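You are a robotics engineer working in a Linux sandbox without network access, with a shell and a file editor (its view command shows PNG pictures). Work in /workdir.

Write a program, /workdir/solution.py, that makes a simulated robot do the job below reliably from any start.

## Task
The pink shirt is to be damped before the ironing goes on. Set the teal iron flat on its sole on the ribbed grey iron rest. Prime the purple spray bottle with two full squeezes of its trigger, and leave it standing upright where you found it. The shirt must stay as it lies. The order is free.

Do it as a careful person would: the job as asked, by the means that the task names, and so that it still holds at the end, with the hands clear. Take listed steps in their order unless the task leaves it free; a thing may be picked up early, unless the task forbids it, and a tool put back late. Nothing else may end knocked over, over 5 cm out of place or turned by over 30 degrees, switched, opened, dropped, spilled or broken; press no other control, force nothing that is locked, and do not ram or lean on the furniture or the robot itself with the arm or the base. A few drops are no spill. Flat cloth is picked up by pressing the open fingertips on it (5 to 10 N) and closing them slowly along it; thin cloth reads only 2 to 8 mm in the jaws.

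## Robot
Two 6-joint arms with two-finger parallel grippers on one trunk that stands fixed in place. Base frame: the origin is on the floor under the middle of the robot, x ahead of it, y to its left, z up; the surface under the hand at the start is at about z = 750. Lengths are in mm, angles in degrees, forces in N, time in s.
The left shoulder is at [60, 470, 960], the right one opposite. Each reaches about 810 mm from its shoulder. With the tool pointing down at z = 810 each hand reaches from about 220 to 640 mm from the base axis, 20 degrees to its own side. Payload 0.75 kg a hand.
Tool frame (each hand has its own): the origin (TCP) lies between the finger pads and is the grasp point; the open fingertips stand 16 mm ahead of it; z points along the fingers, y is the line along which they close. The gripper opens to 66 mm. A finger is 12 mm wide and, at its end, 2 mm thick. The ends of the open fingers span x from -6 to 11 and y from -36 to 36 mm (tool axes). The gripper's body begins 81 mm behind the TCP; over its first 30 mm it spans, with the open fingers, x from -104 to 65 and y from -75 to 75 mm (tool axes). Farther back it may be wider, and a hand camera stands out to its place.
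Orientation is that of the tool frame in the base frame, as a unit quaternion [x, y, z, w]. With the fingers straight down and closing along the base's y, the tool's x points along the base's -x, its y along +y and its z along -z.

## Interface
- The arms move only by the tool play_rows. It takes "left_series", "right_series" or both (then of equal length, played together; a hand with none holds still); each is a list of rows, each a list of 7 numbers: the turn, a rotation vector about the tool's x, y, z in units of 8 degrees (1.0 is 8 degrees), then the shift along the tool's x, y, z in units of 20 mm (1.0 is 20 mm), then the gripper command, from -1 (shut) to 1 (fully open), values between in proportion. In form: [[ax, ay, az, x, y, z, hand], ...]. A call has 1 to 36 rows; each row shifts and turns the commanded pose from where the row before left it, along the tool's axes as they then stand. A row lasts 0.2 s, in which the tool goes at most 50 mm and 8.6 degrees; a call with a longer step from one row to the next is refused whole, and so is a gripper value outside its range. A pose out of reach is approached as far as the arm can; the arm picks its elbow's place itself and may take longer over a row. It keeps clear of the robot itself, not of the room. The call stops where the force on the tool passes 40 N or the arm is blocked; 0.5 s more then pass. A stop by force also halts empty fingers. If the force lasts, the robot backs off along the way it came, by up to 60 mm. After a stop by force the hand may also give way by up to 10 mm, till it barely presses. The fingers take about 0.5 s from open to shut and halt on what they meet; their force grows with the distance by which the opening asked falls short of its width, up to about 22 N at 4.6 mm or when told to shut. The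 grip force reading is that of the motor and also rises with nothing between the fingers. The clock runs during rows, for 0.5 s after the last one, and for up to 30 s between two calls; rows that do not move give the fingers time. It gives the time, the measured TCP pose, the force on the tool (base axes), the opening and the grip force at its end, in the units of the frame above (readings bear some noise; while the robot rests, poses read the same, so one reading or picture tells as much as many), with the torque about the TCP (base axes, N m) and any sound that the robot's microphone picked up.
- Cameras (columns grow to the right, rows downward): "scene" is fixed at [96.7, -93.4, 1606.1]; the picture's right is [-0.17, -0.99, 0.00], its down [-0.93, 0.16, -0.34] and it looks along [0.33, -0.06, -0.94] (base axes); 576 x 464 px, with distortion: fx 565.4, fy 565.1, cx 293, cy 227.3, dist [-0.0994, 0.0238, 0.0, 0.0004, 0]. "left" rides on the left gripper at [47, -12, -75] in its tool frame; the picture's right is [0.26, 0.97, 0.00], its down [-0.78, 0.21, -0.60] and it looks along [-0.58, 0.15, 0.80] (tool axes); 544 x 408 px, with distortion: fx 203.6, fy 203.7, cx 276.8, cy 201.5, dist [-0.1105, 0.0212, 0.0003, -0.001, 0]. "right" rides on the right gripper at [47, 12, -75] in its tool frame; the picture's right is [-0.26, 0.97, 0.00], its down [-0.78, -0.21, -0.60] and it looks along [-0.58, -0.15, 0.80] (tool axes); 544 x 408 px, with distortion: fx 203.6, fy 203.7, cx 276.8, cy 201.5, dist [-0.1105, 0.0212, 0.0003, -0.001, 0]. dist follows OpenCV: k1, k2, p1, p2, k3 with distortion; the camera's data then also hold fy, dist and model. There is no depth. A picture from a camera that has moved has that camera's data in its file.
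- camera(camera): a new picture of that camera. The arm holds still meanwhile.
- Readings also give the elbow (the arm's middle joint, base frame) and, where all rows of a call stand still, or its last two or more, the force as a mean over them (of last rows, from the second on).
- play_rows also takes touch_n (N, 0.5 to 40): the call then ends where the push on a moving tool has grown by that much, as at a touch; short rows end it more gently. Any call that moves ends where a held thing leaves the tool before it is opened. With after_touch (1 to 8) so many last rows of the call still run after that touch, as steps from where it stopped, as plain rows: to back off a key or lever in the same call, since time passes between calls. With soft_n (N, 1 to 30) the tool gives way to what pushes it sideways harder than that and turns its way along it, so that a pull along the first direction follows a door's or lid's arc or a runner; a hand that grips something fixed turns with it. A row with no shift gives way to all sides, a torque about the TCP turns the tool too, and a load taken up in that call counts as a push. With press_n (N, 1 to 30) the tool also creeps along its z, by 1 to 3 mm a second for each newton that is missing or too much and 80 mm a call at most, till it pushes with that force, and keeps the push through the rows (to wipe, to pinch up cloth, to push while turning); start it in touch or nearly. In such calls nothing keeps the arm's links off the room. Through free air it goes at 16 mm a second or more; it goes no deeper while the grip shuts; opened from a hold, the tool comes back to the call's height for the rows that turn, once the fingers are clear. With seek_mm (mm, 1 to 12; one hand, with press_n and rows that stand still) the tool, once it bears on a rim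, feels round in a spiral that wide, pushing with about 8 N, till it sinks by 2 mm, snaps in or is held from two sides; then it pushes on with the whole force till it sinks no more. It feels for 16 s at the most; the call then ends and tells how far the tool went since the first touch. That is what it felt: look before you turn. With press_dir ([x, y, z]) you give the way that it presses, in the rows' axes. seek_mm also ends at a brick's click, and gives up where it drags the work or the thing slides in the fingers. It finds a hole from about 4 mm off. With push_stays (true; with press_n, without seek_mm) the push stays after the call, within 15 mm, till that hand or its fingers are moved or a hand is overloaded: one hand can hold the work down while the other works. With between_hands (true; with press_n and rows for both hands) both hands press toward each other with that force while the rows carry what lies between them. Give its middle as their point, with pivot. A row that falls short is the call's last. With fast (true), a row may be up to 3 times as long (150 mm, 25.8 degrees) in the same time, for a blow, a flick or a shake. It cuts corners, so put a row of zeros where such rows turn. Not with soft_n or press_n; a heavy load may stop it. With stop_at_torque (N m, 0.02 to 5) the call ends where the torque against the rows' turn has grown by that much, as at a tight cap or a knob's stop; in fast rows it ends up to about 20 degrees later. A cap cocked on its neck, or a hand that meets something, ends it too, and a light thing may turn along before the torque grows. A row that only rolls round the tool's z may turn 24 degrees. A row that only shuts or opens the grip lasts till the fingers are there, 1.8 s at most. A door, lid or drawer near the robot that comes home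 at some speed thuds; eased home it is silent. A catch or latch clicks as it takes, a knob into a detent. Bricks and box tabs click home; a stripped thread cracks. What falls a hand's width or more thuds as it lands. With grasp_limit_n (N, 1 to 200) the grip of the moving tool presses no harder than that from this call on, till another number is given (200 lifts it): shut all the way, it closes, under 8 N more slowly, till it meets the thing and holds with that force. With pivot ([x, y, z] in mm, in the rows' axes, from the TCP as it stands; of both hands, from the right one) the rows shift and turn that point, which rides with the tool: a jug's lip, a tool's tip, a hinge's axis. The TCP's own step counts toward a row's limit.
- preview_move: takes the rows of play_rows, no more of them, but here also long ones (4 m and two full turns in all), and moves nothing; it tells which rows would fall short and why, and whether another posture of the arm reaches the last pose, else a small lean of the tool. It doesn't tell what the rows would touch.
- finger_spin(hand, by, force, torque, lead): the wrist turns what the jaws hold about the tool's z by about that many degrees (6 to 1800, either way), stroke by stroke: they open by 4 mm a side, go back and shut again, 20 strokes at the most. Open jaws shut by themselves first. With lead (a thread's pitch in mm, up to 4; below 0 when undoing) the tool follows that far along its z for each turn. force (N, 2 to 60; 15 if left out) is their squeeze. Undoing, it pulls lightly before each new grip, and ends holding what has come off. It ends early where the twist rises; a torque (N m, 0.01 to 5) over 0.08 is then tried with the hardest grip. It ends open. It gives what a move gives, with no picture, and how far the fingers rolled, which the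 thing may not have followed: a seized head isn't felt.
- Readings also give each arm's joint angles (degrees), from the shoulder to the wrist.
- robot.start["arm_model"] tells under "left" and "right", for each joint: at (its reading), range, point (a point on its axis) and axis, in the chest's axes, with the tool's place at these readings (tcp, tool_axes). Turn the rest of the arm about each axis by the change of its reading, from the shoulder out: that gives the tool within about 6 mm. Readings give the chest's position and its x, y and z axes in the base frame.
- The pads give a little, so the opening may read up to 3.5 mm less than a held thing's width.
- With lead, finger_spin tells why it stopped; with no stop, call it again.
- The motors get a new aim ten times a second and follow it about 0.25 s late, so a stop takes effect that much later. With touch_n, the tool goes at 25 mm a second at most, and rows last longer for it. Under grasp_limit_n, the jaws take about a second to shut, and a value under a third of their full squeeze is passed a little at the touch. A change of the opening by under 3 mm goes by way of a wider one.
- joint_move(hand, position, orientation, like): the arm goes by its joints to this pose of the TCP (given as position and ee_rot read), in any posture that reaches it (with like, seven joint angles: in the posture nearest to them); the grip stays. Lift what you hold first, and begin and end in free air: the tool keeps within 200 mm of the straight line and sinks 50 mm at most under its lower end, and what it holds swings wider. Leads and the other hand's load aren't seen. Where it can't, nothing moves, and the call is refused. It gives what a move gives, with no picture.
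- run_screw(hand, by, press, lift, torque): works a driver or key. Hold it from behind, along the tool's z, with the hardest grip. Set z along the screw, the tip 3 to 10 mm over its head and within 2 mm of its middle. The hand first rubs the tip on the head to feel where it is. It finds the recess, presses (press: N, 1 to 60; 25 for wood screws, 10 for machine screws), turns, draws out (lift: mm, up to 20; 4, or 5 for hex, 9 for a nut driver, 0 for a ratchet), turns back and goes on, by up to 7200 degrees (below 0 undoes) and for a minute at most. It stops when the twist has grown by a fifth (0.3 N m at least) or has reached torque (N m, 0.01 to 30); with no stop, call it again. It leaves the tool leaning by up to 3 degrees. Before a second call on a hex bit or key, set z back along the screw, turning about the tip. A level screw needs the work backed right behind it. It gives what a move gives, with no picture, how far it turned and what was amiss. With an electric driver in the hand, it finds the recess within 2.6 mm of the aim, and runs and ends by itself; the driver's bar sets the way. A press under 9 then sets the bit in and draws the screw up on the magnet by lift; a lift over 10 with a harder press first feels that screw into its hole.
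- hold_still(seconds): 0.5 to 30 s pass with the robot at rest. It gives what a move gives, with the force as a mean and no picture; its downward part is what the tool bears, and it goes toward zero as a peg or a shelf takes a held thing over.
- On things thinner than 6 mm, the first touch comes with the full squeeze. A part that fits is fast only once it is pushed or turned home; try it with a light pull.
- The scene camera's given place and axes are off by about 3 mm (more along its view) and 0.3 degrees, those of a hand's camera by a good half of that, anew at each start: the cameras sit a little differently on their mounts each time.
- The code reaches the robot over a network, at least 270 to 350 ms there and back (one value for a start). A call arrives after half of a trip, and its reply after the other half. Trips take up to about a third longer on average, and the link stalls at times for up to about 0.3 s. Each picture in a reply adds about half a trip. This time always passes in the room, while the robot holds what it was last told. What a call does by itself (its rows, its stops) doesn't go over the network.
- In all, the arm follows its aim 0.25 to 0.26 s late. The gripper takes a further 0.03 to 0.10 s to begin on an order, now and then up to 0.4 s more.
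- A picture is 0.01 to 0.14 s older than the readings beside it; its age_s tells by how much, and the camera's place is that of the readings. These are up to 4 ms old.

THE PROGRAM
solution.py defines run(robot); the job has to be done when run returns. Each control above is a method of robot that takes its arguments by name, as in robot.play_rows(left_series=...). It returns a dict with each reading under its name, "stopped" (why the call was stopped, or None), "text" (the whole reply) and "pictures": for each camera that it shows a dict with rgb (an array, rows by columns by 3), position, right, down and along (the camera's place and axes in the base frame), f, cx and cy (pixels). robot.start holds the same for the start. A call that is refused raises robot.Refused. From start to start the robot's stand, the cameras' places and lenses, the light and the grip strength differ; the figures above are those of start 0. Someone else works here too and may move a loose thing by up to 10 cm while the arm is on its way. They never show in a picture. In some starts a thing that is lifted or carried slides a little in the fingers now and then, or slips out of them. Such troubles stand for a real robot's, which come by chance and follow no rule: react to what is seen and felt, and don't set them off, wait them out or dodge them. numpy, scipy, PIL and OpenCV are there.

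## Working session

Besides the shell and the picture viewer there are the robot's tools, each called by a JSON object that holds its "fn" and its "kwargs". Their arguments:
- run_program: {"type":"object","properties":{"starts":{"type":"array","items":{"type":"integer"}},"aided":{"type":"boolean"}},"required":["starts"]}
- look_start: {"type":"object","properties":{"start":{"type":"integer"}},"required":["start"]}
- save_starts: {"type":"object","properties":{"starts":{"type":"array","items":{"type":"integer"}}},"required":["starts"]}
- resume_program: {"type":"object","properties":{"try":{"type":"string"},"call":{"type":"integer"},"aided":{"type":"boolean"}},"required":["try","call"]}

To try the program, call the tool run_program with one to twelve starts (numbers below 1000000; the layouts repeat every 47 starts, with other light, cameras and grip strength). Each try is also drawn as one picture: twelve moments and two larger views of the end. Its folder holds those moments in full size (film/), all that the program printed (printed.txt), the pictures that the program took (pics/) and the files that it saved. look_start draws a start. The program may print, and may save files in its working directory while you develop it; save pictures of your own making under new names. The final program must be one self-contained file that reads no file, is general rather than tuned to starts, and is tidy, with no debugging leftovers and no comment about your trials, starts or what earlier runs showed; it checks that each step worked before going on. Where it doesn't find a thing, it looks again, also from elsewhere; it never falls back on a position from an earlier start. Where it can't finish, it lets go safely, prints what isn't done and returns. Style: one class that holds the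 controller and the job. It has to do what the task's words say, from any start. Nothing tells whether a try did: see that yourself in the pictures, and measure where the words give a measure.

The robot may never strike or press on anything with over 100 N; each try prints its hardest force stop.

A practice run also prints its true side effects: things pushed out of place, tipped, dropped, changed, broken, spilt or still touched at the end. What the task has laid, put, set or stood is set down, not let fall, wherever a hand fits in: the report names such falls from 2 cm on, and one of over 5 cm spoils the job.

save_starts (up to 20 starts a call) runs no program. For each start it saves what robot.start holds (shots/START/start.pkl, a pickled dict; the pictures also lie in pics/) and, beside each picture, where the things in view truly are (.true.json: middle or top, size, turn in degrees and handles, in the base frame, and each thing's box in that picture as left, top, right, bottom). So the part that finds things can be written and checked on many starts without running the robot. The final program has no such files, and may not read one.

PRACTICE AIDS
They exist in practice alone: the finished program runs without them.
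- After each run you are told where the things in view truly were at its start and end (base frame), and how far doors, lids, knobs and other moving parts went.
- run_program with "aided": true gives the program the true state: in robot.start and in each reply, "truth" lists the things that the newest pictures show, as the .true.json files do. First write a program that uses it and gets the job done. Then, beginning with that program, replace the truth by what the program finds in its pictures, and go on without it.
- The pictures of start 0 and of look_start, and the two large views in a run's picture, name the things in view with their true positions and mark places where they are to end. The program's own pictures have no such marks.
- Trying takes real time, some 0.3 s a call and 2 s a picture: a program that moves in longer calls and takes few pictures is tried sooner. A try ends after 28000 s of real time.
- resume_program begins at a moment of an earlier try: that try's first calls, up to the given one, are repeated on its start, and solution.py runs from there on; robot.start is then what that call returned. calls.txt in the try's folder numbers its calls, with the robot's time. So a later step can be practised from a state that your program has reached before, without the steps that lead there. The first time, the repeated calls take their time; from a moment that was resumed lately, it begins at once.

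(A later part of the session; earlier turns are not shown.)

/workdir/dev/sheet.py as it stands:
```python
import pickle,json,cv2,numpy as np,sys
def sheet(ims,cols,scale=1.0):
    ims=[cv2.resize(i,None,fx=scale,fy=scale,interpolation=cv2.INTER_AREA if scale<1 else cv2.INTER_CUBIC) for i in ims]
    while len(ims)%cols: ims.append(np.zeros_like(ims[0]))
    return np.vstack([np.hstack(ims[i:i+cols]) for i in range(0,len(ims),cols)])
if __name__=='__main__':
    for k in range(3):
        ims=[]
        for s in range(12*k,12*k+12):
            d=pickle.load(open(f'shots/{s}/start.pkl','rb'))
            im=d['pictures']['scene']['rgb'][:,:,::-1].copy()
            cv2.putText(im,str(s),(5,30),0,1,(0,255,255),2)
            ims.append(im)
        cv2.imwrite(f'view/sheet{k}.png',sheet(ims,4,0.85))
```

```bash
cd /workdir; cat src/geom.py src/arm.py
```

```text
def unit(v):
    return np.asarray(v, float) / np.linalg.norm(v)


def ramp(x, low, high):
    return np.clip((x - low) / (high - low), 0, 1)


def shift(x=0.0, y=0.0, z=0.0):
    pose = np.eye(4)
    pose[:3, 3] = x, y, z
    return pose


def turn(x=0.0, y=0.0, z=0.0):
    pose = np.eye(4)
    pose[:3, :3] = cv2.Rodrigues(np.radians(np.array([x, y, z], float)))[0]
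    return pose


def frame(place, axes):
    pose = shift(*place)
    pose[:3, :3] = Rotation.from_matrix(axes).as_matrix()
    return pose


def inverse(pose):
    return np.linalg.inv(pose)


def carry(pose, points):
    return np.asarray(points, float) @ pose[:3, :3].T + pose[:3, 3]


def heading(pose):
    return np.degrees(np.arctan2(pose[1, 0], pose[0, 0]))


def tilt(pose):
    return np.degrees(np.arccos(np.clip(pose[2, 2], -1, 1)))


def difference(pose, start):
    """The shift and the turn, in base axes, that take start to pose."""
    rotation = Rotation.from_matrix(pose[:3, :3] @ start[:3, :3].T)
    return np.r_[pose[:3, 3] - start[:3, 3], rotation.as_rotvec(degrees=True)]


def moved(pose, step):
    """The pose after a step of the kind that difference() gives."""
    result = turn(*step[3:]) @ pose
    result[:3, 3] = pose[:3, 3] + step[:3]
    return result


def skin(grid, colours):
    """Outward-facing quads over a grid of closed rings, with both ends capped."""
    caps = [[ring.mean(0) + (ring - ring.mean(0)) * k for k in (0, 0.4, 0.75)] for ring in grid[[0, -1]]]
    grid = np.concatenate([caps[0], grid, caps[1][::-1]])
    quads = np.stack([grid[:-1, :-1], grid[1:, :-1], grid[1:, 1:], grid[:-1, 1:]], 2)
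    colours = np.broadcast_to(colours, quads.shape[:2]).ravel()
    quads = quads.reshape(-1, 4, 3)
    volume = np.sum(np.cross(quads[:, 2] - quads[:, 0], quads[:, 3] - quads[:, 1]) * quads.mean(1))
    return (quads if volume > 0 else quads[:, ::-1]), colours


def divide(rows, parts, smooth=False):
    """Put further rows between each row and the next."""
    at = np.arange(len(rows))
    curve = CubicSpline(at, rows) if smooth else make_interp_spline(at, rows, k=1)
    return curve(np.linspace(0, at[-1], at[-1] * parts + 1))


def loft(curves, colours, along, around, smooth=False):
    half = divide(divide(np.array(curves, float), around).swapaxes(0, 1), along, smooth)
    colours = np.repeat(np.broadcast_to(colours, len(curves) - 1), around)
    return skin(np.concatenate([half, half[:, -2::-1] * [1, -1, 1]], 1), np.r_[colours, colours[::-1]])


def lathe(rings, colour, along):
    z, length, width, power = divide(np.array(rings, float), along).T[:, :, None]
    angle = np.linspace(0, 2 * np.pi, 29)
    radius = (np.abs(np.cos(angle)) ** power + np.abs(np.sin(angle)) ** power) ** (-1 / power)
    return skin(np.stack([length * radius * np.cos(angle), width * radius * np.sin(angle), z + 0 * angle], 2), colour)


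def slab(cuts, colour, along, around):
    curves = [[(cut[end][0], cut[2] * out, cut[end][1]) for cut in cuts]
              for end, out in ((0, 0), (0, 1), (1, 1), (1, 0))]
    return loft(curves, colour, along, around)


def join(*parts):
    return tuple(np.concatenate(column) for column in zip(*parts))


def iron_shape():
    return join(loft(IRON_BODY, [OTHER, OTHER, TEAL, TEAL, TEAL, OTHER, OTHER], 5, 2, True),
                loft(IRON_HANDLE, [OTHER, OTHER, TEAL, TEAL, TEAL], 5, 1, True),
                loft(IRON_POST, OTHER, 3, 2), loft(IRON_REAR, OTHER, 4, 4),
                loft(IRON_HEEL, TEAL, 1, 4), loft(IRON_CORD_GUARD, VAGUE, 4, 1))


def bottle_shape():
    return join(lathe(BOTTLE_BODY, PURPLE, 3), lathe(BOTTLE_COLLAR, ORANGE, 3), lathe(BOTTLE_STEM, ORANGE, 3),
                slab(BOTTLE_HEAD, [OTHER, WHITE, WHITE], 4, 3), slab(BOTTLE_NOZZLE, ORANGE, 2, 2),
                slab(BOTTLE_TRIGGER, ORANGE, 4, 1))


def rest_shape():
    return slab(REST_SLAB, GREY, 16, 4)


def finger_shape(opening):
    rings = np.array(FINGER, float)[:, [0, 1, 2, 3, 0]] + [0, opening / 2, 0]
    grid = divide(divide(rings.swapaxes(0, 1), 3).swapaxes(0, 1), 6)
    colours = np.where(np.arange(len(grid) + 5) < 8, BLACK, VAGUE)[:, None]
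    return join(skin(grid, colours), skin(grid * [1, -1, 1], colours))


def likeness(rgb, colour):
    """How far pixels have this colour, from 1 down to -1 for what may plainly border on it."""
    red, green, blue = np.moveaxis(np.asarray(rgb, np.float32), -1, 0)
    top = np.maximum(np.maximum(red, green), blue) + 10
    low = np.minimum(np.minimum(red, green), blue)
    if colour == GREY:
        grey = ramp((blue - red) / top, -0.15, -0.05) * ramp(low / top, 0.4, 0.55) * ramp(top, 35, 55)
        return grey * ramp(top, 235, 215) - ramp((red - blue) / top, 0.12, 0.3)
    if colour == TEAL:
        share = ramp((np.minimum(green, blue) - red) / top, 0.18, 0.38)
    elif colour == PURPLE:
        share = (ramp((blue - green) / top, 0.05, 0.2) * ramp((red - green) / top, 0.02, 0.1)
                 * ramp(low / top, 0.7, 0.58))
    elif colour == BLACK:
        share = ramp(top - low, 50, 32) * ramp(top, 170, 120)
    elif colour == WHITE:
        share = ramp(low / top, 0.62, 0.78) * ramp(top, 80, 130)
    else:
        share = ramp((red - blue) / top, 0.3, 0.5) * ramp(green / top, 0.35, 0.5)
    return 2 * share - 1


def camera_pose(picture):
    return frame(picture["position"], np.column_stack([picture["right"], picture["down"], picture["along"]]))


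def project(picture, points):
    seen = carry(inverse(camera_pose(picture)), points)
    x, y = np.moveaxis(np.clip(seen[..., :2] / np.maximum(seen[..., 2:], 1), -4, 4), -1, 0)
    k1, k2, p1, p2, k3 = picture["dist"]
    r = x * x + y * y
    radial = 1 + r * (k1 + r * (k2 + r * k3))
    return np.stack([picture["cx"] + picture["f"] * (x * radial + 2 * p1 * x * y + p2 * (r + 2 * x * x)),
                     picture["cy"] + picture["fy"] * (y * radial + 2 * p2 * x * y + p1 * (r + 2 * y * y))], -1)


def sight_lines(picture, pixels):
    lens = np.array([[picture["f"], 0, picture["cx"]], [0, picture["fy"], picture["cy"]], [0, 0, 1]])
    flat = cv2.undistortPointsIter(np.asarray(pixels, float).reshape(-1, 1, 2), lens, np.array(picture["dist"]),
                                   None, None, (cv2.TERM_CRITERIA_COUNT, 30, 0)).reshape(-1, 2)
    lines = np.c_[flat, np.ones(len(flat))] @ camera_pose(picture)[:3, :3].T
    return lines / np.linalg.norm(lines, axis=1, keepdims=True)


def sample(picture, pixels):
    pixels = pixels.astype(np.float32)
    return cv2.remap(picture["rgb"].astype(np.float32), pixels[..., 0], pixels[..., 1], cv2.INTER_LINEAR,
                     borderMode=cv2.BORDER_REPLICATE)


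def render(picture, shape, pose, zoom=1):
    """For each pixel the number of the quad seen there (-1 for none); also each quad's distance."""
    quads = carry(pose, shape[0])
    offset = quads.mean(1) - picture["position"]
    distance = np.linalg.norm(offset, axis=1)
    facing = np.sum(np.cross(quads[:, 2] - quads[:, 0], quads[:, 3] - quads[:, 1]) * offset, 1) < 0
    shown = np.flatnonzero(facing & (offset @ picture["along"] > 0.35 * distance + 5))
    shown = shown[np.argsort(-distance[shown])]
    corners = np.rint(((project(picture, quads[shown]) + 0.5) * zoom - 0.5) * 16).astype(np.int32)
    canvas = np.full(np.multiply(picture["rgb"].shape[:2], zoom), -1, np.int16)
    for number, polygon in zip(shown.tolist(), corners):
        cv2.fillConvexPoly(canvas, polygon, number, cv2.LINE_8, 4)
    return canvas, distance


def outline(picture, shape, pose, zoom=3):
    """Points on the borders of the shape's colours: pixel, outward normal, place, colour; the share not hidden."""
    canvas, distance = render(picture, shape, pose, zoom)
    paint = np.r_[shape[1], 0].astype(np.uint8)[canvas]
    distance = np.r_[distance, np.inf]
    limit = np.array(canvas.shape[::-1]) - 1
    rows = [np.zeros((0, 6))]
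    for colour in set(shape[1].tolist()) - {OTHER, VAGUE}:
        mask = cv2.morphologyEx((paint == colour).astype(np.uint8), cv2.MORPH_OPEN, np.ones((3, 3)))
        for chain in cv2.findContours(mask, cv2.RETR_LIST, cv2.CHAIN_APPROX_NONE)[0]:
            chain = chain[:, 0]
            tangent = (np.roll(chain, -2 * zoom, 0) - np.roll(chain, 2 * zoom, 0))[::3 * zoom]
            chain, span = chain[::3 * zoom], np.linalg.norm(tangent, axis=1, keepdims=True)
            normal = tangent[:, ::-1] * [-1, 1] / np.maximum(span, 1)
            x, y = np.clip(np.rint(chain + 2 * zoom * normal), 0, limit).astype(int).T
            quad = canvas[chain[:, 1], chain[:, 0]]
            good = ((span[:, 0] > 3.4 * zoom) & ~np.isin(paint[y, x], (colour, VAGUE))
                    & np.all((chain > 4 * zoom) & (chain < limit - 4 * zoom), 1))
            quad = np.where(distance[canvas[y, x]] < distance[quad] - 8, canvas[y, x], quad)
            rows.append(np.c_[(chain + 0.5) / zoom - 0.5, normal, np.full(len(quad), colour), quad][good])
    rows = np.concatenate(rows)
    shown = picture["hidden"][rows[:, 1].astype(int), rows[:, 0].astype(int)] == 0
    rows = rows[shown]
    pixel, quad = rows[:, :2], rows[:, 5].astype(int)
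    place = picture["position"] + sight_lines(picture, pixel) * distance[quad, None] if len(rows) else rows[:, :3]
    return pixel, rows[:, 2:4], place, rows[:, 4].astype(int), len(rows) / max(len(shown), 1)


def find_edges(picture, pixel, normal, colour, reach):
    """How far along each normal that colour really ends, and whether such an edge was seen."""
    steps = np.arange(-reach - 3, reach + 3.1, 0.5)
    strip = sample(picture, pixel[:, None] + steps[:, None] * normal[:, None])
    like = np.zeros(strip.shape[:2])
    for each in set(colour.tolist()):
        like[colour == each] = likeness(strip[colour == each], each)
    slope = np.linalg.norm(strip[:, 2:] - strip[:, :-2], axis=2)
    inside = np.maximum(like[:, :-12], like[:, 3:-9])
    outside = np.minimum(like[:, 12:], like[:, 9:-3])
    contrast = ramp(np.linalg.norm(strip[:, 9:-3] - strip[:, 3:-9], axis=2), 25, 70)
    contrast *= np.isin(colour, (WHITE, ORANGE))[:, None]
    fitting = ramp(inside, -0.2, 0.6) * np.maximum(ramp(-outside, -0.2, 0.6), 0.7 * contrast)
    score = fitting * np.sqrt(slope[:, 5:-5]) * np.exp(-(steps[6:-6] / reach) ** 2)
    best, row = score.argmax(1), np.arange(len(pixel))
    near = best[:, None] + 5 + np.arange(-3, 4)
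    weight = slope[row[:, None], near] ** 2 + 1e-6
    offset = np.sum(weight * steps[near + 1], 1) / weight.sum(1)
    return offset, (fitting[row, best] > 0.4) & (slope[row, best + 5] > 5)


def edge_slopes(picture, normal, place, centre):
    """Pixels by which each edge point goes outward for each part of a step of the pose."""
    along = np.stack([np.sum((project(picture, place + axis) - project(picture, place - axis)) * normal, 1)
                      for axis in np.eye(3) / 2], 1)
    return np.c_[along, np.radians(np.cross(place - centre, along))]


def fit(picture, shape, guess, spread, reaches=(10, 7, 4, 3, 2.5), start=None):
    """The pose near guess (give or take spread) that matches the picture, and the share of edges met."""
    pose = guess if start is None else start
    prior = 1 / np.broadcast_to(spread, 6) ** 2.0
    share = 0.0
    for reach in reaches:
        pixel, normal, place, colour, _ = outline(picture, shape, pose, 3 if reach < 5 else 2)
        if len(pixel) < 15:
            return pose, 0.0
        offset, seen = find_edges(picture, pixel, normal, colour, reach)
        slopes = edge_slopes(picture, normal, place, pose[:3, 3])
        drift, step = difference(pose, guess), np.zeros(6)
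        for scale in np.geomspace(reach, max(0.6, reach / 5), 6):
            weight = seen / (1 + ((offset - slopes @ step) / scale) ** 2) ** 2 / (2 * scale) ** 2
            step = np.linalg.solve(slopes.T * weight @ slopes + np.diag(prior), slopes.T * weight @ offset - prior * drift)
        pose = moved(pose, step)
        share = np.mean((seen & (np.abs(offset - slopes @ step) < 1.2))[colour != ORANGE])
    return pose, share


def colour_map(picture, colour):
    """The likeness of each pixel to a colour; nothing is known of what the robot hides."""
    maps = picture["maps"]
    if colour not in maps:
        like = likeness(cv2.GaussianBlur(picture["rgb"], (0, 0), 0.8), colour)
        maps[colour] = cv2.GaussianBlur(like, (0, 0), 1.2) * (1 - picture["hidden"])
    return maps[colour]


def slide(picture, shape, pose, reach, level=False):
    """The pose shifted by up to reach pixels (level, or across the view) to suit the colours, and how well."""
    pixel, normal, place, colour, _ = outline(picture, shape, pose, 2)
    if len(pixel) < 15:
        return pose, 0.0
    steps = np.arange(-reach, reach + 1, 2)
    score = np.zeros((len(steps), len(steps)))
    for each in set(colour.tolist()):
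        like = np.pad(colour_map(picture, each), reach + 8)
        for depth, sign in ((-4, 1), (-1.5, 1), (2, -1), (5, -1)):
            for x, y in np.rint(pixel + depth * normal + 8)[colour == each].astype(int):
                score += sign * like[y:y + 2 * reach + 1:2, x:x + 2 * reach + 1:2]
    row, column = np.unravel_index(score.argmax(), score.shape)
    middle = place.mean(0)
    line = sight_lines(picture, project(picture, middle) + steps[[column, row]])[0]
    offset = middle - picture["position"]
    depth = offset[2] / min(line[2], -0.1) if level else np.linalg.norm(offset)
    return shift(*(line * depth - offset)) @ pose, score.max() / (4 * len(pixel))


def track(picture, shape, guess, spread, reach):
    """Like fit, for a guess that may be reach pixels off; the spread counts from the shape's middle."""
    middle = shape[0].mean((0, 1))
    shape, guess = (shape[0] - middle, shape[1]), guess @ shift(*middle)
    pose, share = fit(picture, shape, guess, spread, start=slide(picture, shape, guess, reach)[0])
    pose, share = fit(picture, shape, pose, spread, reaches=(6, 4, 3, 2.5))
    return pose @ shift(*-middle), share


def search(picture, shape, colour, spread, guesses):
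    """Look all over a picture for a shape that stands on the table: its pose and the share of edges met."""
    like = np.maximum(colour_map(picture, colour), 0)
    if colour == GREY:
        brightness = np.log(cv2.GaussianBlur(picture["rgb"].mean(2), (0, 0), 0.8) + 20)
        like = like * np.minimum(np.hypot(*np.gradient(brightness)), 0.04)
    like = cv2.GaussianBlur(like, (0, 0), 18)
    height = TABLE + shape[0][shape[1] == colour][..., 2].mean()
    trials = []
    while like.max() > 0 and len(trials) < 72:
        pixel = np.unravel_index(like.argmax(), like.shape)[::-1]
        like[like < 0.2 * like.max()] = 0
        cv2.circle(like, tuple(map(int, pixel)), 50, 0, -1)
        line = sight_lines(picture, pixel)[0]
        x, y, _ = picture["position"] + line * (height - picture["position"][2]) / min(line[2], -0.1)
        if 150 < x < 850 and abs(y) < 600:
            trials += [slide(picture, shape, shift(x, y, TABLE) @ turn(z=yaw), 36, True) for yaw in range(0, 360, 15)]
    trials.sort(key=lambda trial: -trial[1] * in_view(picture, shape, trial[0]))
    starts = guesses + [pose for pose, _ in trials[:4]]
    fits = [fit(picture, shape, fit(picture, shape, pose, spread)[0], spread) for pose in starts]
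    return max([(pose, share * in_view(picture, shape, pose)) for pose, share in fits],
               key=lambda result: result[1], default=(None, 0.0))


def in_view(picture, shape, pose):
    """The share of the shape's outline that is neither outside the picture nor hidden."""
    pixels = project(picture, surface(shape, pose))
    inside = np.mean(np.all((pixels > 0) & (pixels < picture["rgb"].shape[1::-1]), 1))
    return inside * outline(picture, shape, pose, 2)[-1]


def hiding(picture, mask, rim):
    """The picture with this mask, widened to a rim of so many pixels, added to what is hidden in it."""
    mask = cv2.dilate(mask.astype(np.uint8), np.ones((rim, rim)))
    return dict(picture, hidden=mask | picture.get("hidden", 0), maps={})


def between(start, end, millimetres, degrees):
    """Poses along the straight way from start to end, no farther apart than this."""
    step = difference(end, start)
    count = int(max(np.linalg.norm(step[:3]) / millimetres, np.linalg.norm(step[3:]) / degrees)) + 1
    return [moved(start, step * (i + 1) / count) for i in range(count)]


def through(poses, millimetres, degrees):
    return [pose for start, end in zip(poses, poses[1:]) for pose in between(start, end, millimetres, degrees)]


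def arm_pose(model, joints):
    """The tool's pose at these joint angles, with a point on each joint's axis and that axis."""
    pose, points, axes = np.eye(4), [], []
    for point, axis, angle in zip(np.array(model["point"]), np.array(model["axis"]), joints - model["at"]):
        points.append(carry(pose, point))
        axes.append(pose[:3, :3] @ axis)
        pose = pose @ shift(*point) @ turn(*axis * angle) @ shift(*-point)
    return pose @ frame(model["tcp"], np.transpose(model["tool_axes"])), np.array(points), np.array(axes)


def solve_joints(model, target, joints):
    """Joint angles near these that bring the tool to the target, and by how much it is missed."""
    for _ in range(20):
        pose, points, axes = arm_pose(model, joints)
        error = difference(target, pose) * [1, 1, 1, 3, 3, 3]
        if np.linalg.norm(error) < 0.05:
            break
        slopes = np.c_[np.radians(np.cross(axes, pose[:3, 3] - points)), 3 * axes]
        step = slopes @ np.linalg.solve(slopes.T @ slopes + 0.02 * np.eye(6), error)
        joints = joints + step * min(1, 20 / np.abs(step).max())
    return joints, np.linalg.norm(error)


def hand_clearance(tool, points, opening=FULL_OPENING):
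    """The least distance from these points to the gripper."""
    points = carry(inverse(tool), points)
    points[:, 1] = np.abs(points[:, 1])
    spread = np.array([0, opening / 2, 0])
    boxes = [(low + spread, high + spread) for low, high in FINGER_BOXES] + BODY_BOXES
    return min(np.linalg.norm(points - np.clip(points, low, high), axis=1).min() for low, high in boxes)


def surface(shape, pose):
    return carry(pose, shape[0][::5].mean(1))
```

```bash
cd /workdir; cat src/job.py
```

```text
class Job:
    """Drives the robot through the job. A step that goes wrong raises RuntimeError and is begun anew."""

    DOWN = turn(y=180)
    SIDE = {"left": 1, "right": -1}
    TRIES = 4
    HANDLE_OPENING = 54

    def __init__(self, robot):
        self.robot = robot
        self.state = robot.start
        self.chest = frame(self.state["chest position"], np.transpose(self.state["chest axes"]))
        self.models = robot.start["arm_model"]
        self.aim = {hand: self.pose(hand) for hand in self.SIDE}
        self.sag = {hand: np.zeros(7) for hand in self.SIDE}
        self.opening = dict.fromkeys(self.SIDE, FULL_OPENING)
        self.shapes = {"iron": iron_shape(), "bottle": bottle_shape(), "rest": rest_shape()}
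        self.places = {}
        self.jaws = {}
        self.squeezes = 0

    # Moving

    def pose(self, hand):
        return frame(self.state[hand + "_position"], Rotation.from_quat(self.state[hand + "_ee_rot"]).as_matrix())

    def width(self, hand):
        return self.state[hand + "_width"]

    def joints(self, hand):
        """The joint angles that go with the measured pose."""
        return next(self.trace(hand, [self.pose(hand)]))[0]

    def pose_at(self, hand, joints):
        return self.chest @ arm_pose(self.models[hand], joints)[0]

    def trace(self, hand, poses):
        """The joint angles at each of these poses in turn, and by how much each pose is missed."""
        joints = np.array(self.state[hand + "_joint angles"], float)
        for pose in poses:
            joints, miss = solve_joints(self.models[hand], inverse(self.chest) @ pose, joints)
            yield joints, miss

    def rows(self, hand, poses, opening):
        steps = [difference(inverse(start) @ end, np.eye(4)) for start, end in zip([self.aim[hand]] + poses, poses)]
        return [[*(step[3:] / 8).tolist(), *(step[:3] / 20).tolist(), 2 * opening / FULL_OPENING - 1] for step in steps]

    def play(self, hand, rows, aim, **options):
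        self.state = self.robot.play_rows(**{hand + "_series": rows}, **options)
        self.aim[hand] = aim
        if self.state["stopped"] or "out of reach" in self.state["text"]:
            self.aim[hand] = self.pose(hand)
            raise RuntimeError(self.state["stopped"] or "a pose was out of reach")

    def go(self, hand, *targets, pace=30):
        """Move through the targets by pace mm a row, each joint's aim leading it by its sag and friction.

        The aims end in the middle of the friction, so that nothing creeps; what is missed is taken for sag.
        """
        path = [self.pose(hand)] + through([self.pose(hand), *targets], pace, min(7, pace / 2))
        joints = np.array([angles for angles, _ in self.trace(hand, path)])
        steps = np.diff(joints, axis=0)
        pushes = FRICTION * np.sign(steps) * (np.abs(steps) * len(steps) > 0.1)
        aims = [joints[0] + pushes[0], *(joints[1:] + pushes), joints[-1] + pushes[-1], joints[-1]]
        aims = through([self.aim[hand]] + [self.pose_at(hand, angles + self.sag[hand]) for angles in aims], 45, 8)
        for first in range(0, len(aims), 36):
            part = aims[first:first + 36]
            self.play(hand, self.rows(hand, part, self.opening[hand]), part[-1])
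        self.sag[hand] = np.clip(self.sag[hand] + 0.8 * (joints[-1] - self.joints(hand)), -MOST_SAG, MOST_SAG)

    def settle(self, hand, target, tolerance, pace=8, tries=5):
        """Bring the measured pose to the target; tells whether it got there."""
        for attempt in range(tries + 1):
            if np.abs(difference(target, self.pose(hand))).max() < tolerance:
                return True
            if attempt < tries:
                self.go(hand, target, pace=pace)
        return False

    def grip(self, hand, *openings, **options):
        self.opening[hand] = openings[-1]
        rows = [self.rows(hand, [self.aim[hand]], opening)[0] for opening in openings]
        self.play(hand, rows, self.aim[hand], **options)

    def parking(self, hand, x=300, y=490):
        return shift(x, y * self.SIDE[hand], TABLE + 340) @ self.DOWN

    def park(self, hand, *place):
        self.settle(hand, self.parking(hand, *place), 20, pace=35, tries=1)

    def can_follow(self, hand, route, bend):
        """Whether the arm can follow the route clear of its limits and of the robot, its elbow bent this much."""
        low, high = np.transpose(self.models[hand]["range"])
        for joints, miss in self.trace(hand, through([self.pose(hand)] + route, 120, 25)):
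            inside = np.all((low == high) | (joints > low + 8) & (joints < high - 8))
            if miss > 1 or not inside or joints[ELBOW] < bend or abs(joints[WRIST]) < 12:
                return False
        return "short" not in self.robot.preview_move(**{hand + "_series": self.rows(hand, route, FULL_OPENING)})["text"]

    # Seeing

    def look(self, camera):
        """A new picture, with a mask of what the robot itself hides in it."""
        picture = self.robot.camera(camera=camera)["pictures"][camera]
        if camera in self.SIDE:
            return hiding(picture, render(picture, finger_shape(self.width(camera)), self.pose(camera))[0] >= 0, 13)
        arms = np.zeros(picture["rgb"].shape[:2], np.uint8)
        for hand in self.SIDE:
            for points in self.arm_parts(hand):
                cv2.fillConvexPoly(arms, cv2.convexHull(project(picture, points).astype(np.int32)), 1)
        return hiding(picture, arms, 3)

    def arm_parts(self, hand):
        """The corners of boxes that hold the fingers, the gripper's body and the arm's links."""
        def corners(low, high):
            return np.array(list(itertools.product(*zip(low, high))), float)

        tool = self.pose(hand)
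        for box, side in itertools.product(FINGER_BOXES, (1, -1)):
            yield carry(tool, (corners(*box) + [0, self.width(hand) / 2, 0]) * [1, side, 1])
        for box in BODY_BOXES:
            yield carry(tool, corners(*box))
        joints = carry(self.chest, arm_pose(self.models[hand], np.array(self.state[hand + "_joint angles"]))[1])
        for ends in zip(joints, joints[1:]):
            yield np.concatenate([end + corners([-35] * 3, [35] * 3) for end in ends])

    def overviews(self):
        for place in ((300, 490), (230, 600)):
            for hand in self.SIDE:
                self.park(hand, *place)
            yield self.look("scene")
        for y, hand in itertools.product((280, 130), self.SIDE):
            self.park(hand, 300, y)
            picture = self.look(hand)
            self.park(hand)
            yield picture

    def survey(self):
        """Find the iron, the bottle and the rest, looking from one place after another."""
        wanted = {"iron": (TEAL, (20, 20, 6, 5, 5, 10), 0.45), "bottle": (PURPLE, STANDING, 0.45),
                  "rest": (GREY, STANDING, 0.25)}
        found = {}
        for picture in self.overviews():
            for name, (colour, spread, enough) in wanted.items():
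                if name not in found:
                    guesses = [self.places[name]] if name in self.places else []
                    pose, share = search(picture, self.shapes[name], colour, spread, guesses)
                    if share > enough:
                        found[name] = pose
                if name == "iron" and name in found:
                    picture = hiding(picture, render(picture, self.shapes[name], found[name])[0] >= 0, 5)
            if len(found) == len(wanted):
                self.places = found
                return
        raise RuntimeError("could not find the " + " and the ".join(wanted.keys() - found.keys()))

    def spot(self, picture, name, guess, reach=40, spread=(15, 15, 15, 3, 3, 4)):
        """Where a thing is according to a hand's picture, in the terms of that hand's readings."""
        pose, share = track(picture, self.shapes[name], guess, spread, reach)
        if share < 0.5:
            raise RuntimeError(f"the {name} is not where it was expected")
        return pose

    # The iron

    def iron_is_set(self):
        iron = inverse(self.places["rest"]) @ self.places["iron"]
        x, y, _ = carry(iron, (5, 0, 0))
        return abs(x) < 20 and abs(y) < 14 and abs(iron[1, 0]) < 0.14 and tilt(iron) < 3.5

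    def reach(self, hand, tool):
        """The level line from the shoulder to the wrist."""
        return (carry(tool, WRIST_CENTRE) - carry(self.chest, self.models[hand]["point"][SHOULDER]))[:2]

    def overreach(self, hand, tool):
        return max(np.linalg.norm(self.reach(hand, tool)) - BEARING_REACH, 0)

    def bearable(self, hand, tool):
        """The pose, moved outward if a stretched arm's shoulder would have to raise the load to get there."""
        while self.overreach(hand, tool) and next(self.trace(hand, [tool]))[0][SHOULDER] < self.joints(hand)[SHOULDER]:
            tool = shift(*unit(self.reach(hand, tool))) @ tool
        return tool

    def iron_ways(self, bottle):
        """Straight ways for the iron onto the middle of the rest that keep it off the bottle, shortest turn first."""
        iron, rest = self.places["iron"], self.places["rest"]
        goals = [rest @ turn(z=yaw) @ shift(-5, 0, REST_HEIGHT) for yaw in (0, 180)]
        goals.sort(key=lambda goal: abs(difference(goal, iron)[5]) - 40 * unit(bottle.mean(0) - goal[:3, 3]) @ goal[:3, 0])
        for goal in goals:
            way = [iron] + between(iron, goal, 25, 12)
            gaps = [cdist(surface(self.shapes["iron"], pose), bottle).min() for pose in way]
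            if min(gaps) > min(gaps[0] - 2, 20):
                yield way

    def plan_iron(self):
        """A hand, its grasp on the handle and the iron's way to the rest."""
        iron = self.places["iron"]
        bottle = surface(self.shapes["bottle"], self.places["bottle"])
        body = self.shapes["iron"][0].mean(1)
        body = np.r_[body[body[:, 2] < 60], HEAT_DIAL]
        grasps = [shift(-19, 0, 103) @ turn(x=roll) @ turn(y=pitch) @ turn(z=flip + 180) @ self.DOWN @ shift(z=-2)
                  for roll, pitch, flip in itertools.product(range(-40, 41, 5), range(-45, 46, 5), (0, 180))]
        grasps = [grasp for grasp in grasps if hand_clearance(grasp, body, self.HANDLE_OPENING) > 7]
        hands = sorted(self.SIDE, key=lambda hand: -self.SIDE[hand] * self.places["rest"][1, 3])
        ways = list(self.iron_ways(bottle))
        for (bend, margin), way, hand in itertools.product(((68, 22), (58, 18), (48, 10)), ways, hands):
            grasps.sort(key=lambda grasp: self.overreach(hand, iron @ grasp) + 150 * grasp[2, 2] - 3 * grasp[0, 0])
            for grasp in grasps:
                tools = [pose @ grasp for pose in way]
                route = [tools[0] @ shift(z=-100), *tools, tools[-1] @ shift(z=-50)]
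                if (all(hand_clearance(tool, bottle, self.HANDLE_OPENING) > margin
                        for tool in through([self.pose(hand)] + route, 60, 30))
                        and self.can_follow(hand, route, bend)):
                    return hand, grasp, way
        raise RuntimeError("found no way to carry the iron to its rest")

    def take_iron(self, hand, grasp):
        iron = self.places["iron"]
        self.opening[hand] = self.HANDLE_OPENING
        self.go(hand, iron @ grasp @ shift(z=-100))
        for gap in (45, 0, 0):
            iron = self.spot(self.look(hand), "iron", iron)
            if np.linalg.norm(difference(iron, self.places["iron"])[:2]) > 25:
                raise RuntimeError("the iron has been moved")
            self.settle(hand, iron @ grasp @ shift(z=-gap), 2.5, pace=12)
        self.grip(hand, 44, 36, 0, 0, grasp_limit_n=200)
        if not self.holds_iron(hand):
            raise RuntimeError("the fingers missed the iron's handle")
        self.seen_grasp = inverse(self.spot(self.look(hand), "iron", iron, 20)) @ self.pose(hand)

    def holds_iron(self, hand):
        return self.opening[hand] == 0 and 20 < self.width(hand) < 42

    def carry_iron(self, hand, grasp, way):
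        """Take the iron along its way, low over the table; it slides as long as the arm is too stretched to bear it."""
        offset = shift(*difference(self.pose(hand), way[0] @ grasp)[:3])
        held = inverse(offset @ way[0]) @ self.pose(hand)
        tools = [offset @ pose @ held for pose in way]
        self.look("scene")
        sag = self.sag[hand]
        slid = np.argmin([self.overreach(hand, tool) for tool in tools])
        if slid:
            self.go(hand, *tools[1:slid + 1], pace=P["slide"])
        self.sag[hand] = sag - LOAD_SAG
        for tool in tools[slid:]:
            tool = shift(z=tools[-1][2, 3] + 18 - tool[2, 3]) @ tool
            self.settle(hand, self.bearable(hand, tool), 5, pace=10, tries=2)
            if not self.holds_iron(hand):
                raise RuntimeError("the iron slipped out of the fingers")
            seen, _ = track(self.look(hand), self.shapes["iron"], self.pose(hand) @ inverse(self.seen_grasp), (5, 5, 5, 4, 4, 4), 20)
            print("      grasp change", difference(inverse(seen) @ self.pose(hand), self.seen_grasp))
        self.settle(hand, self.bearable(hand, tool), 2.5, tries=2)

    def set_down(self, hand, unloaded_sag):
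        """Lower what the hand holds until it is borne from below, hand its weight over and let go."""
        above, shortfall = self.pose(hand), 0
        for _ in range(16):
            height = self.pose(hand)[2, 3] - 7
            self.go(hand, shift(z=height - above[2, 3]) @ above, pace=3)
            shortfall = max(shortfall + self.pose(hand)[2, 3] - height, 0)
            if shortfall > 22:
                break
        self.sag[hand] = unloaded_sag
        self.go(hand, shift(z=-2) @ self.pose(hand), pace=3)
        self.grip(hand, 27, 32, 40, self.HANDLE_OPENING)

    def move_iron(self):
        hand, grasp, way = self.plan_iron()
        try:
            self.take_iron(hand, grasp)
            unloaded_sag = self.sag[hand]
            try:
                self.carry_iron(hand, grasp, way)
            finally:
                if self.holds_iron(hand):
                    self.set_down(hand, unloaded_sag)
        finally:
            if self.opening[hand] < self.HANDLE_OPENING:
                self.grip(hand, self.HANDLE_OPENING)
            self.withdraw(hand)

    def withdraw(self, hand):
        back = self.pose(hand) @ shift(z=-50)
        self.go(hand, back, pace=10)
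        self.opening[hand] = FULL_OPENING
        self.go(hand, shift(z=50) @ moved(back, 0.15 * difference(self.parking(hand), back)), self.parking(hand))

    # The bottle

    @staticmethod
    def straddle(side, pitch, gap, height, lead=15):
        """The tool in the bottle's axes: one finger behind the neck, the other before the trigger."""
        return (shift(lead, 0, height) @ turn(z=side * (P["yaw"] - 90)) @ turn(y=90 + pitch)) @ shift(z=-gap)

    def plan_bottle(self):
        bottle = self.places["bottle"]
        iron = surface(self.shapes["iron"], self.places["iron"])
        hands = sorted(self.SIDE, key=lambda hand: -self.SIDE[hand] * (bottle[1, 3] - self.places["iron"][1, 3]))
        for bend, pitch, hand, side in itertools.product((55, 42), (0, 8, 16, 24, 32), hands, (1, -1)):
            route = [bottle @ self.straddle(side, pitch, gap, height) for gap, height in ((130, 230), (110, 150), (-15, 150))]
            if all(hand_clearance(tool, iron) > 12 for tool in through(route, 40, 20)) and self.can_follow(hand, route, bend):
                return hand, side, pitch
        raise RuntimeError("found no way to reach the trigger")

    def prime_bottle(self):
        hand, side, pitch = self.plan_bottle()
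        bottle = self.places["bottle"]
        offsets = []

        def target(gap, height, lead=15):
            jaws = self.jaws[hand] = np.median(offsets, 0) if offsets else np.zeros(3)
            return bottle @ self.straddle(side, pitch, gap, height, lead) @ shift(*-jaws)

        self.go(hand, target(130, 230), target(110, 150))
        try:
            for gap, tolerance in ((65, 3), (35, 1.5), (35, 1.2), (P["gap"], 1.5), (P["gap"], 1.2)):
                picture = self.look(hand)
                if gap > 20:
                    fingers, share = fit(dict(picture, hidden=0 * picture["hidden"]), finger_shape(self.width(hand)),
                                         self.pose(hand), (1.5, 1.5, 2, 0.1, 0.1, 0.1))
                    if share > 0.4:
                        offsets.append(carry(inverse(self.pose(hand)), fingers[:3, 3]))
                bottle = self.spot(picture, "bottle", bottle)
                self.settle(hand, target(gap, 149, 14.5), tolerance, pace=6)
            self.settle(hand, target(P["gap"], P["height"], P["lead"]), 1.2, pace=3)
            while self.squeezes < 2:
                track(self.look(hand), self.shapes["bottle"], bottle, (5, 5, 3, 2, 2, 6), 20)
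                self.grip(hand, *P["close"], grasp_limit_n=P["force"])
                shut = self.width(hand)
                self.grip(hand, *P["open"])
                if not 40 < shut < 53:
                    raise RuntimeError("the trigger did not go home")
                self.squeezes += 1
        finally:
            seen, share = track(self.look(hand), self.shapes["bottle"], bottle, (5, 5, 3, 2, 2, 6), 20)
            self.settle(hand, target(P["gap"], 147, 15), 2, pace=3)
            seen, share = track(self.look(hand), self.shapes["bottle"], bottle, (5, 5, 3, 2, 2, 6), 20)
            self.settle(hand, target(35, 147, 15), 3, pace=4)
            self.withdraw(hand)

    def work(self):
        for attempt in range(P["tries"]):
            try:
                self.survey()
                if not self.iron_is_set() and attempt < self.TRIES:
                    self.move_iron()
                elif self.squeezes < 2:
                    self.prime_bottle()
                else:
                    break
            except (RuntimeError, self.robot.Refused) as trouble:
                print("Setback:", trouble)
        print("done", self.squeezes)


P = dict(yaw=2, gap=0, height=161, lead=13.5, close=(0,), open=(66,), force=20, tries=1, slide=6)


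def run(robot):
    Job(robot).work()
```

```bash
cd /workdir; cat dev/wrap.py; cat dev/pr.sh dev/c.sh dev/ev.py; ls dev; dev/pr.sh runs/017_start1 1,100 200
```

```text
# ---- development wrapper ----
import pickle, time, sys
np.set_printoptions(precision=1, suppress=True, linewidth=200)
LOG = []; EV = []; HID = {}
def _where():
    f = sys._getframe(2); names = []
    while f and len(names) < 4:
        if f.f_code.co_name not in ("play", "go", "nudge", "look", "wrapped", "work", "run", "_run", "grip"): names.append(f.f_code.co_name)
        if f.f_code.co_name == "work": break
        f = f.f_back
    return "<".join(names)
def _truth(r):
    T = {t["name"]: t for t in r.get("truth", [])}; out = ""
    for n, k in (("iron", "I"), ("linen spray", "B"), ("silicone iron rest", "R")):
        if n in T: t = T[n]; out += f" {k}{[int(x) for x in t['centre']]} y{t['yaw']:.0f} t{t['tilt']}" + (f" z{t['foot_top_z'][0]:.0f}" if k == "I" else "")
    if "linen spray trigger" in T: out += f" trig {T['linen spray trigger']['now']}"
    return out
class Proxy:
    def __init__(s, r): s.r = r; s.start = r.start; s.Refused = r.Refused; s.state = r.start
    def play_rows(s, **k):
        r = s.state = s.r.play_rows(**k); h = "left" if "left_series" in k else "right"
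        extra = [l for l in r["text"].split("\n") if not l.startswith(("left_", "right_", "chest", "time", "left joints", "right joints", "stops so far"))]
        print(f"  . {r['time']:.1f} {_where()} {h[0]} n{len(k[h + '_series'])}", np.array(r[h + "_position"]), "F", np.array(r[h + "_contact_force"]).round().astype(int), "w", r[h + "_width"], r[h + "_grasp_force"], np.delete(r[h + "_joint angles"], 2), _truth(r), extra or "")
        return r
    def camera(s, camera):
        r = s.r.camera(camera=camera); LOG.append((_where(), camera, r, {k: v for k, v in s.state.items() if k != "pictures"}))
        print("PIC", len(LOG) - 1, camera, _where(), _truth(r)); return r
    def preview_move(s, **k):
        r = s.r.preview_move(**k); print("PREVIEW", r["text"][:300].replace("\n", " | ")); return r
    def __getattr__(s, n): return getattr(s.r, n)
def _p(T): return f"{T[:3, 3]} yaw {heading(T):.1f} tilt {tilt(T):.1f}"
def _hook(name, show, owner=None):
    f = getattr(owner, name) if owner else globals()[name]
    def wrapped(*a, **k):
        out = f(*a, **k); show(out, *a, **k); return out
    setattr(owner, name, wrapped) if owner else globals().__setitem__(name, wrapped)
def _tr(out, p, shape, guess, *a, **k):
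    EV.append((len(LOG) - 1, len(shape[0]), guess, out)); HID[len(LOG) - 1] = p["hidden"]; print("   track", _p(out[0]), f"share {out[1]:.2f} change", difference(out[0], guess))
    if LOG[-1][1] != "scene" and len(shape[0]) == len(J.shapes["bottle"][0]):
        off = getattr(J, "jaws", {}).get(LOG[-1][1], np.zeros(3)); rel = inverse(out[0]) @ J.pose(LOG[-1][1]) @ shift(*off)
        print("      jaws in bottle", difference(rel, turn(z=-90) @ turn(y=90)), "off", off)
def _se(out, p, shape, colour, *a, **k):
    EV.append((len(LOG) - 1, len(shape[0]), None, out)); print("   search", colour, _p(out[0]) if out[0] is not None else None, f"share {out[1]:.2f}")
_hook("track", _tr); _hook("search", _se)
_hook("settle", lambda out, s, hand, target, *a, **k: print("   settled", out, difference(target, s.pose(hand)), "sag", np.delete(s.sag[hand], 2)), Job)
_hook("plan_iron", lambda out, s: print("PLAN", out[0], Rotation.from_matrix((out[1] @ inverse(s.DOWN))[:3, :3]).as_euler("XYZ", degrees=True), len(out[2]), _p(out[2][-1])), Job)
_hook("plan_bottle", lambda out, s: print("PLAN", out), Job)
def run(robot):
    global J
    try:
        J = Job(Proxy(robot)); J.work()
    finally:
        pickle.dump(LOG, open("log.pkl", "wb")); pickle.dump(EV, open("ev.pkl", "wb")); pickle.dump(HID, open("hid.pkl", "wb"))
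_hook("go", lambda out, s, hand, *a, **k: print("      sag", np.delete(s.sag[hand], 2), "err", difference(a[-1], s.pose(hand))) if s.opening[hand] == 0 else None, Job)
#!/bin/bash
# compact log view
sed -e 's/<move_iron//; s/<prime_bottle/<pb/; s/ R\[[^]]*\] y-\?[0-9]* t0//; s/  */ /g; s/\[ /[/g; s/ \]/]/g; s/trig -0.0//; s/the force on the tool passed.*/FORCE/' "$1/printed.txt" | sed -n "${2:-1,\$}p" | cut -c1-${3:-230}
#!/bin/bash
# carry part of a log
dev/pr.sh $1 1,900 400 | sed 's/B\[[^]]*\] y-\?[0-9]* t[0-9]*//; s/settle<//; s/<carry_iron//' | grep -E "carry|set_down|Setback|PLAN|grasp change|move_iron|^ \. [0-9.]+ r n| sag .* err" | grep -v "^PIC" | cut -c1-${2:-170}
"""ev.py RUN pics [cols] [scale]: pictures with the fits drawn in"""
import sys,pickle; sys.path.insert(0,'dev')
import G,numpy as np,cv2,viz
from sheet import sheet
run=sys.argv[1]; L=pickle.load(open(run+'/log.pkl','rb')); EV=pickle.load(open(run+'/ev.pkl','rb')); H=pickle.load(open(run+'/hid.pkl','rb'))
S={len(s[0]):s for s in (G.iron_shape(),G.bottle_shape(),G.rest_shape())}
ims=[]
for i in eval('['+sys.argv[2]+']'):
    tag,c,r,st=L[i]; p=dict(r['pictures'][c])
    p['hidden']=H[i] if i in H else np.zeros(p['rgb'].shape[:2],np.uint8)
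    im=viz.whole(G,p,[(S[n],out[0]) for k,n,g,out in EV if k==i],f'{i} {c} {tag}')
    if i in H: cv2.drawContours(im,cv2.findContours(H[i].astype(np.uint8),cv2.RETR_LIST,cv2.CHAIN_APPROX_NONE)[0],-1,(0,255,255),1)
    ims.append(cv2.copyMakeBorder(im,0,464-im.shape[0],0,576-im.shape[1],0))
cv2.imwrite('view/log.png',sheet(ims,int(sys.argv[3]) if len(sys.argv)>3 else 3,float(sys.argv[4]) if len(sys.argv)>4 else 1))
G.py
ba.pkl
ba.py
base.py
c.sh
cal.py
cal_f.py
cal_o.py
calviews.pkl
col.py
crop.py
e1.py
e11.py
e12.py
e13.py
e2.py
e3.py
e4.py
e5.py
e6.py
ev.py
fitted.txt
id1.py
id2.py
id3.py
jb.py
lib.py
plot.py
pr.sh
r2.py
r3.py
rect.py
sheet.py
showlog.py
t1.py
t10.py
t11.py
t12.py
t2.py
t3.py
t4.py
t5.py
t6.py
t7.py
t8.py
t9.py
viz.py
wrap.py
zoom.py
 . 3.8 settle<park<overviews<survey l n15 [297.8 493.1 1089.4] F [-4 2 -3] w 66.1 0.0 [-6.6 -22.6 107. 1.2 95.5 -6.6] I[560, -7, 817] y179 t6 z745 B[550, 108, 862] y-90 t0  
 settled True [2.2 -3.1 0.6 1.1 0.2 0.1] sag [1. 0.4 -0.4 -0.9 0.1 1.4]
 . 7.2 settle<park<overviews<survey r n13 [297.5 -488.3 1089.8] F [0 1 1] w 66.2 0.0 [-5.2 -22.7 107. 1. 95.6 -5.] I[560, -7, 817] y179 t6 z745  
 settled True [2.5 -1.7 0.2 -1. 0.2 0.1] sag [0.4 0.5 -0.4 -0.8 0. 0.2]
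PIC 0 scene overviews<survey I[560, -7, 817] y179 t6 z745 
 search 3 [557.4 -0.9 759.1] yaw 178.6 tilt 5.7 share 0.92
 search 4 [553.1 104.9 750.] yaw 89.9 tilt 0.0 share 0.84
 search 7 [463.1 -123.2 750.] yaw 90.0 tilt 0.0 share 0.81
PREVIEW every row is in reach
PLAN right [-35. 40. 180.] 9 [463.1 -128.2 761.] yaw 90.0 tilt 0.0
 . 28.4 take_iron r n21 [524.3 -43.6 923.4] F [-8 -8 -2] w 54.2 0.0 [44.4 32.7 80.4 -15.5 22. 71.5] I[560, -7, 817] y179 t6 z745 B[550, 108, 862] y-90 t0  
PIC 1 right take_iron I[560, -7, 817] y179 t6 z745 B[550, 108, 862] y-90 t0 
 track [551. -6.3 760.] yaw 176.5 tilt 8.9 share 0.77 change [-6.4 -5.4 0.9 2.2 2.7 -2.3]
 . 31.4 settle<take_iron r n7 [557.1 -32.2 887.8] F [-7 -7 0] w 54.2 0.1 [42.6 41.7 71. -11. 22.3 71.1] I[560, -7, 817] y179 t6 z745 B[550, 108, 862] y-90 t0  
 . 33.0 settle<take_iron r n4 [557.6 -31.4 888.9] F [-3 -3 -2] w 54.2 0.0 [42.6 41.7 71. -10.8 22. 71.] I[560, -7, 817] y179 t6 z745 B[550, 108, 862] y-90 t0  
 . 34.7 settle<take_iron r n4 [557.4 -33.4 886.8] F [14 14 -2] w 54.2 0.1 [42.4 41.7 71.4 -10.3 21.9 70.1] I[560, -7, 817] y179 t6 z745 B[550, 108, 862] y-90 t0  
 . 36.3 settle<take_iron r n4 [557.3 -33.1 889.9] F [3 4 -4] w 54.2 0.1 [42.4 41.4 71.4 -10.1 22. 70.2] I[560, -7, 817] y179 t6 z745 B[550, 108, 862] y-90 t0  
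 settled True [0.6 0.1 1.8 0. -0.2 0.1] sag [-0.2 -1.2 0. 0. -0.2 -0.2]
PIC 2 right take_iron I[560, -7, 817] y179 t6 z745 B[550, 108, 862] y-90 t0 
 track [551.5 -6.6 761.1] yaw 176.3 tilt 8.6 share 0.78 change [0.5 -0.3 1.1 -0. -0.3 -0.2]
 . 39.2 settle<take_iron r n7 [585.4 -14.1 868.2] F [-2 -3 -1] w 54.2 0.3 [42.1 50.2 59.3 -9.6 24.6 69.4] I[560, -7, 817] y179 t6 z745 B[550, 108, 862] y-90 t0  
 . 40.9 settle<take_iron r n4 [583.5 -15.1 860.9] F [14 12 0] w 54.2 0.1 [42.1 50.4 60.2 -10. 23.6 69.5] I[560, -7, 817] y179 t6 z745 B[550, 108, 862] y-90 t0  
 settled True [0.1 1.2 0.7 -0. 0.3 -0.1] sag [-0. -0.6 -0.3 0.1 0. -0.1]
PIC 3 right take_iron I[560, -7, 817] y179 t6 z745 B[550, 108, 862] y-90 t0 
 track [551. -7. 760.7] yaw 177.2 tilt 8.9 share 0.71 change [-0.5 -0.4 -0.4 -0.5 0.5 0.9]
 settled True [0.6 2.1 0.1 -0.5 0.7 0.8] sag [-0. -0.6 -0.3 0.1 0. -0.1]
 . 43.2 take_iron r n4 [582.9 -14.3 862.] F [8 8 0] w 32.1 32.6 [42.2 50.3 60.3 -10. 23.4 70.] I[560, -8, 817] y178 t6 z745 B[550, 108, 862] y-90 t0  
PIC 4 right take_iron I[560, -8, 817] y178 t6 z745 B[550, 108, 862] y-90 t0 
 track [551.5 -7.4 761.4] yaw 176.4 tilt 8.9 share 0.74 change [0.4 -0.4 0.7 0.3 -0.1 -0.8]
PIC 5 scene carry_iron I[560, -8, 817] y178 t6 z745 B[550, 108, 862] y-90 t0 
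 . 49.9 carry_iron r n23 [526.8 -87.8 869.7] F [12 16 -2] w 32.7 33.2 [51.8 43.3 73.5 -56.6 51.5 147.2] I[520, -72, 820] y137 t4 z753 B[550, 108, 862] y-90 t0  
 sag [-0. -0.6 0.3 0.2 0.2 0.3] err [-2.3 -3.8 -5.5 -0.3 0.6 -0.6]
 . 51.7 settle<carry_iron r n5 [532.9 -81. 891.8] F [11 14 -6] w 0.1 23.5 [51.7 43.2 68.8 -53.4 54.5 143.] I[535, -62, 819] y136 t7 z745 B[550, 108, 862] y-90 t0  
 sag [0. -2. 0.2 -0.2 -0.2 0.2] err [-2.2 -2.7 -7.6 -0.8 0.4 0.1]
 . 52.8 settle<carry_iron r n4 [532.9 -80.8 892.] F [-2 -4 -1] w 0.1 24.0 [51.7 43.2 68.8 -53.4 54.4 143.] I[535, -62, 819] y136 t7 z745 B[550, 108, 862] y-90 t0  ['stopped in row 1 (right hand): the 
 . 54.2 move_iron r n1 [532.9 -80.8 892.1] F [-2 -4 0] w 54.2 0.1 [51.8 43.2 68.8 -53.4 54.4 143.] I[535, -62, 819] y136 t7 z745 B[550, 108, 862] y-90 t0  
 . 56.9 withdraw r n9 [495.3 -75.6 937.2] F [-6 -8 -5] w 54.2 0.0 [55.5 35.7 73.8 -53.1 58.1 144.6] I[535, -62, 819] y136 t7 z745 B[550, 108, 862] y-90 t0  
 . 62.0 withdraw r n21 [299.2 -491. 1097.1] F [-3 1 1] w 65.8 0.1 [-6.1 -23.4 106.2 1.4 95.3 -6.5] I[535, -62, 819] y136 t7 z745  
Setback: stopped in row 1 (right hand): the held thing left the tool; the commanded pose is now the measured one
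done 0
```

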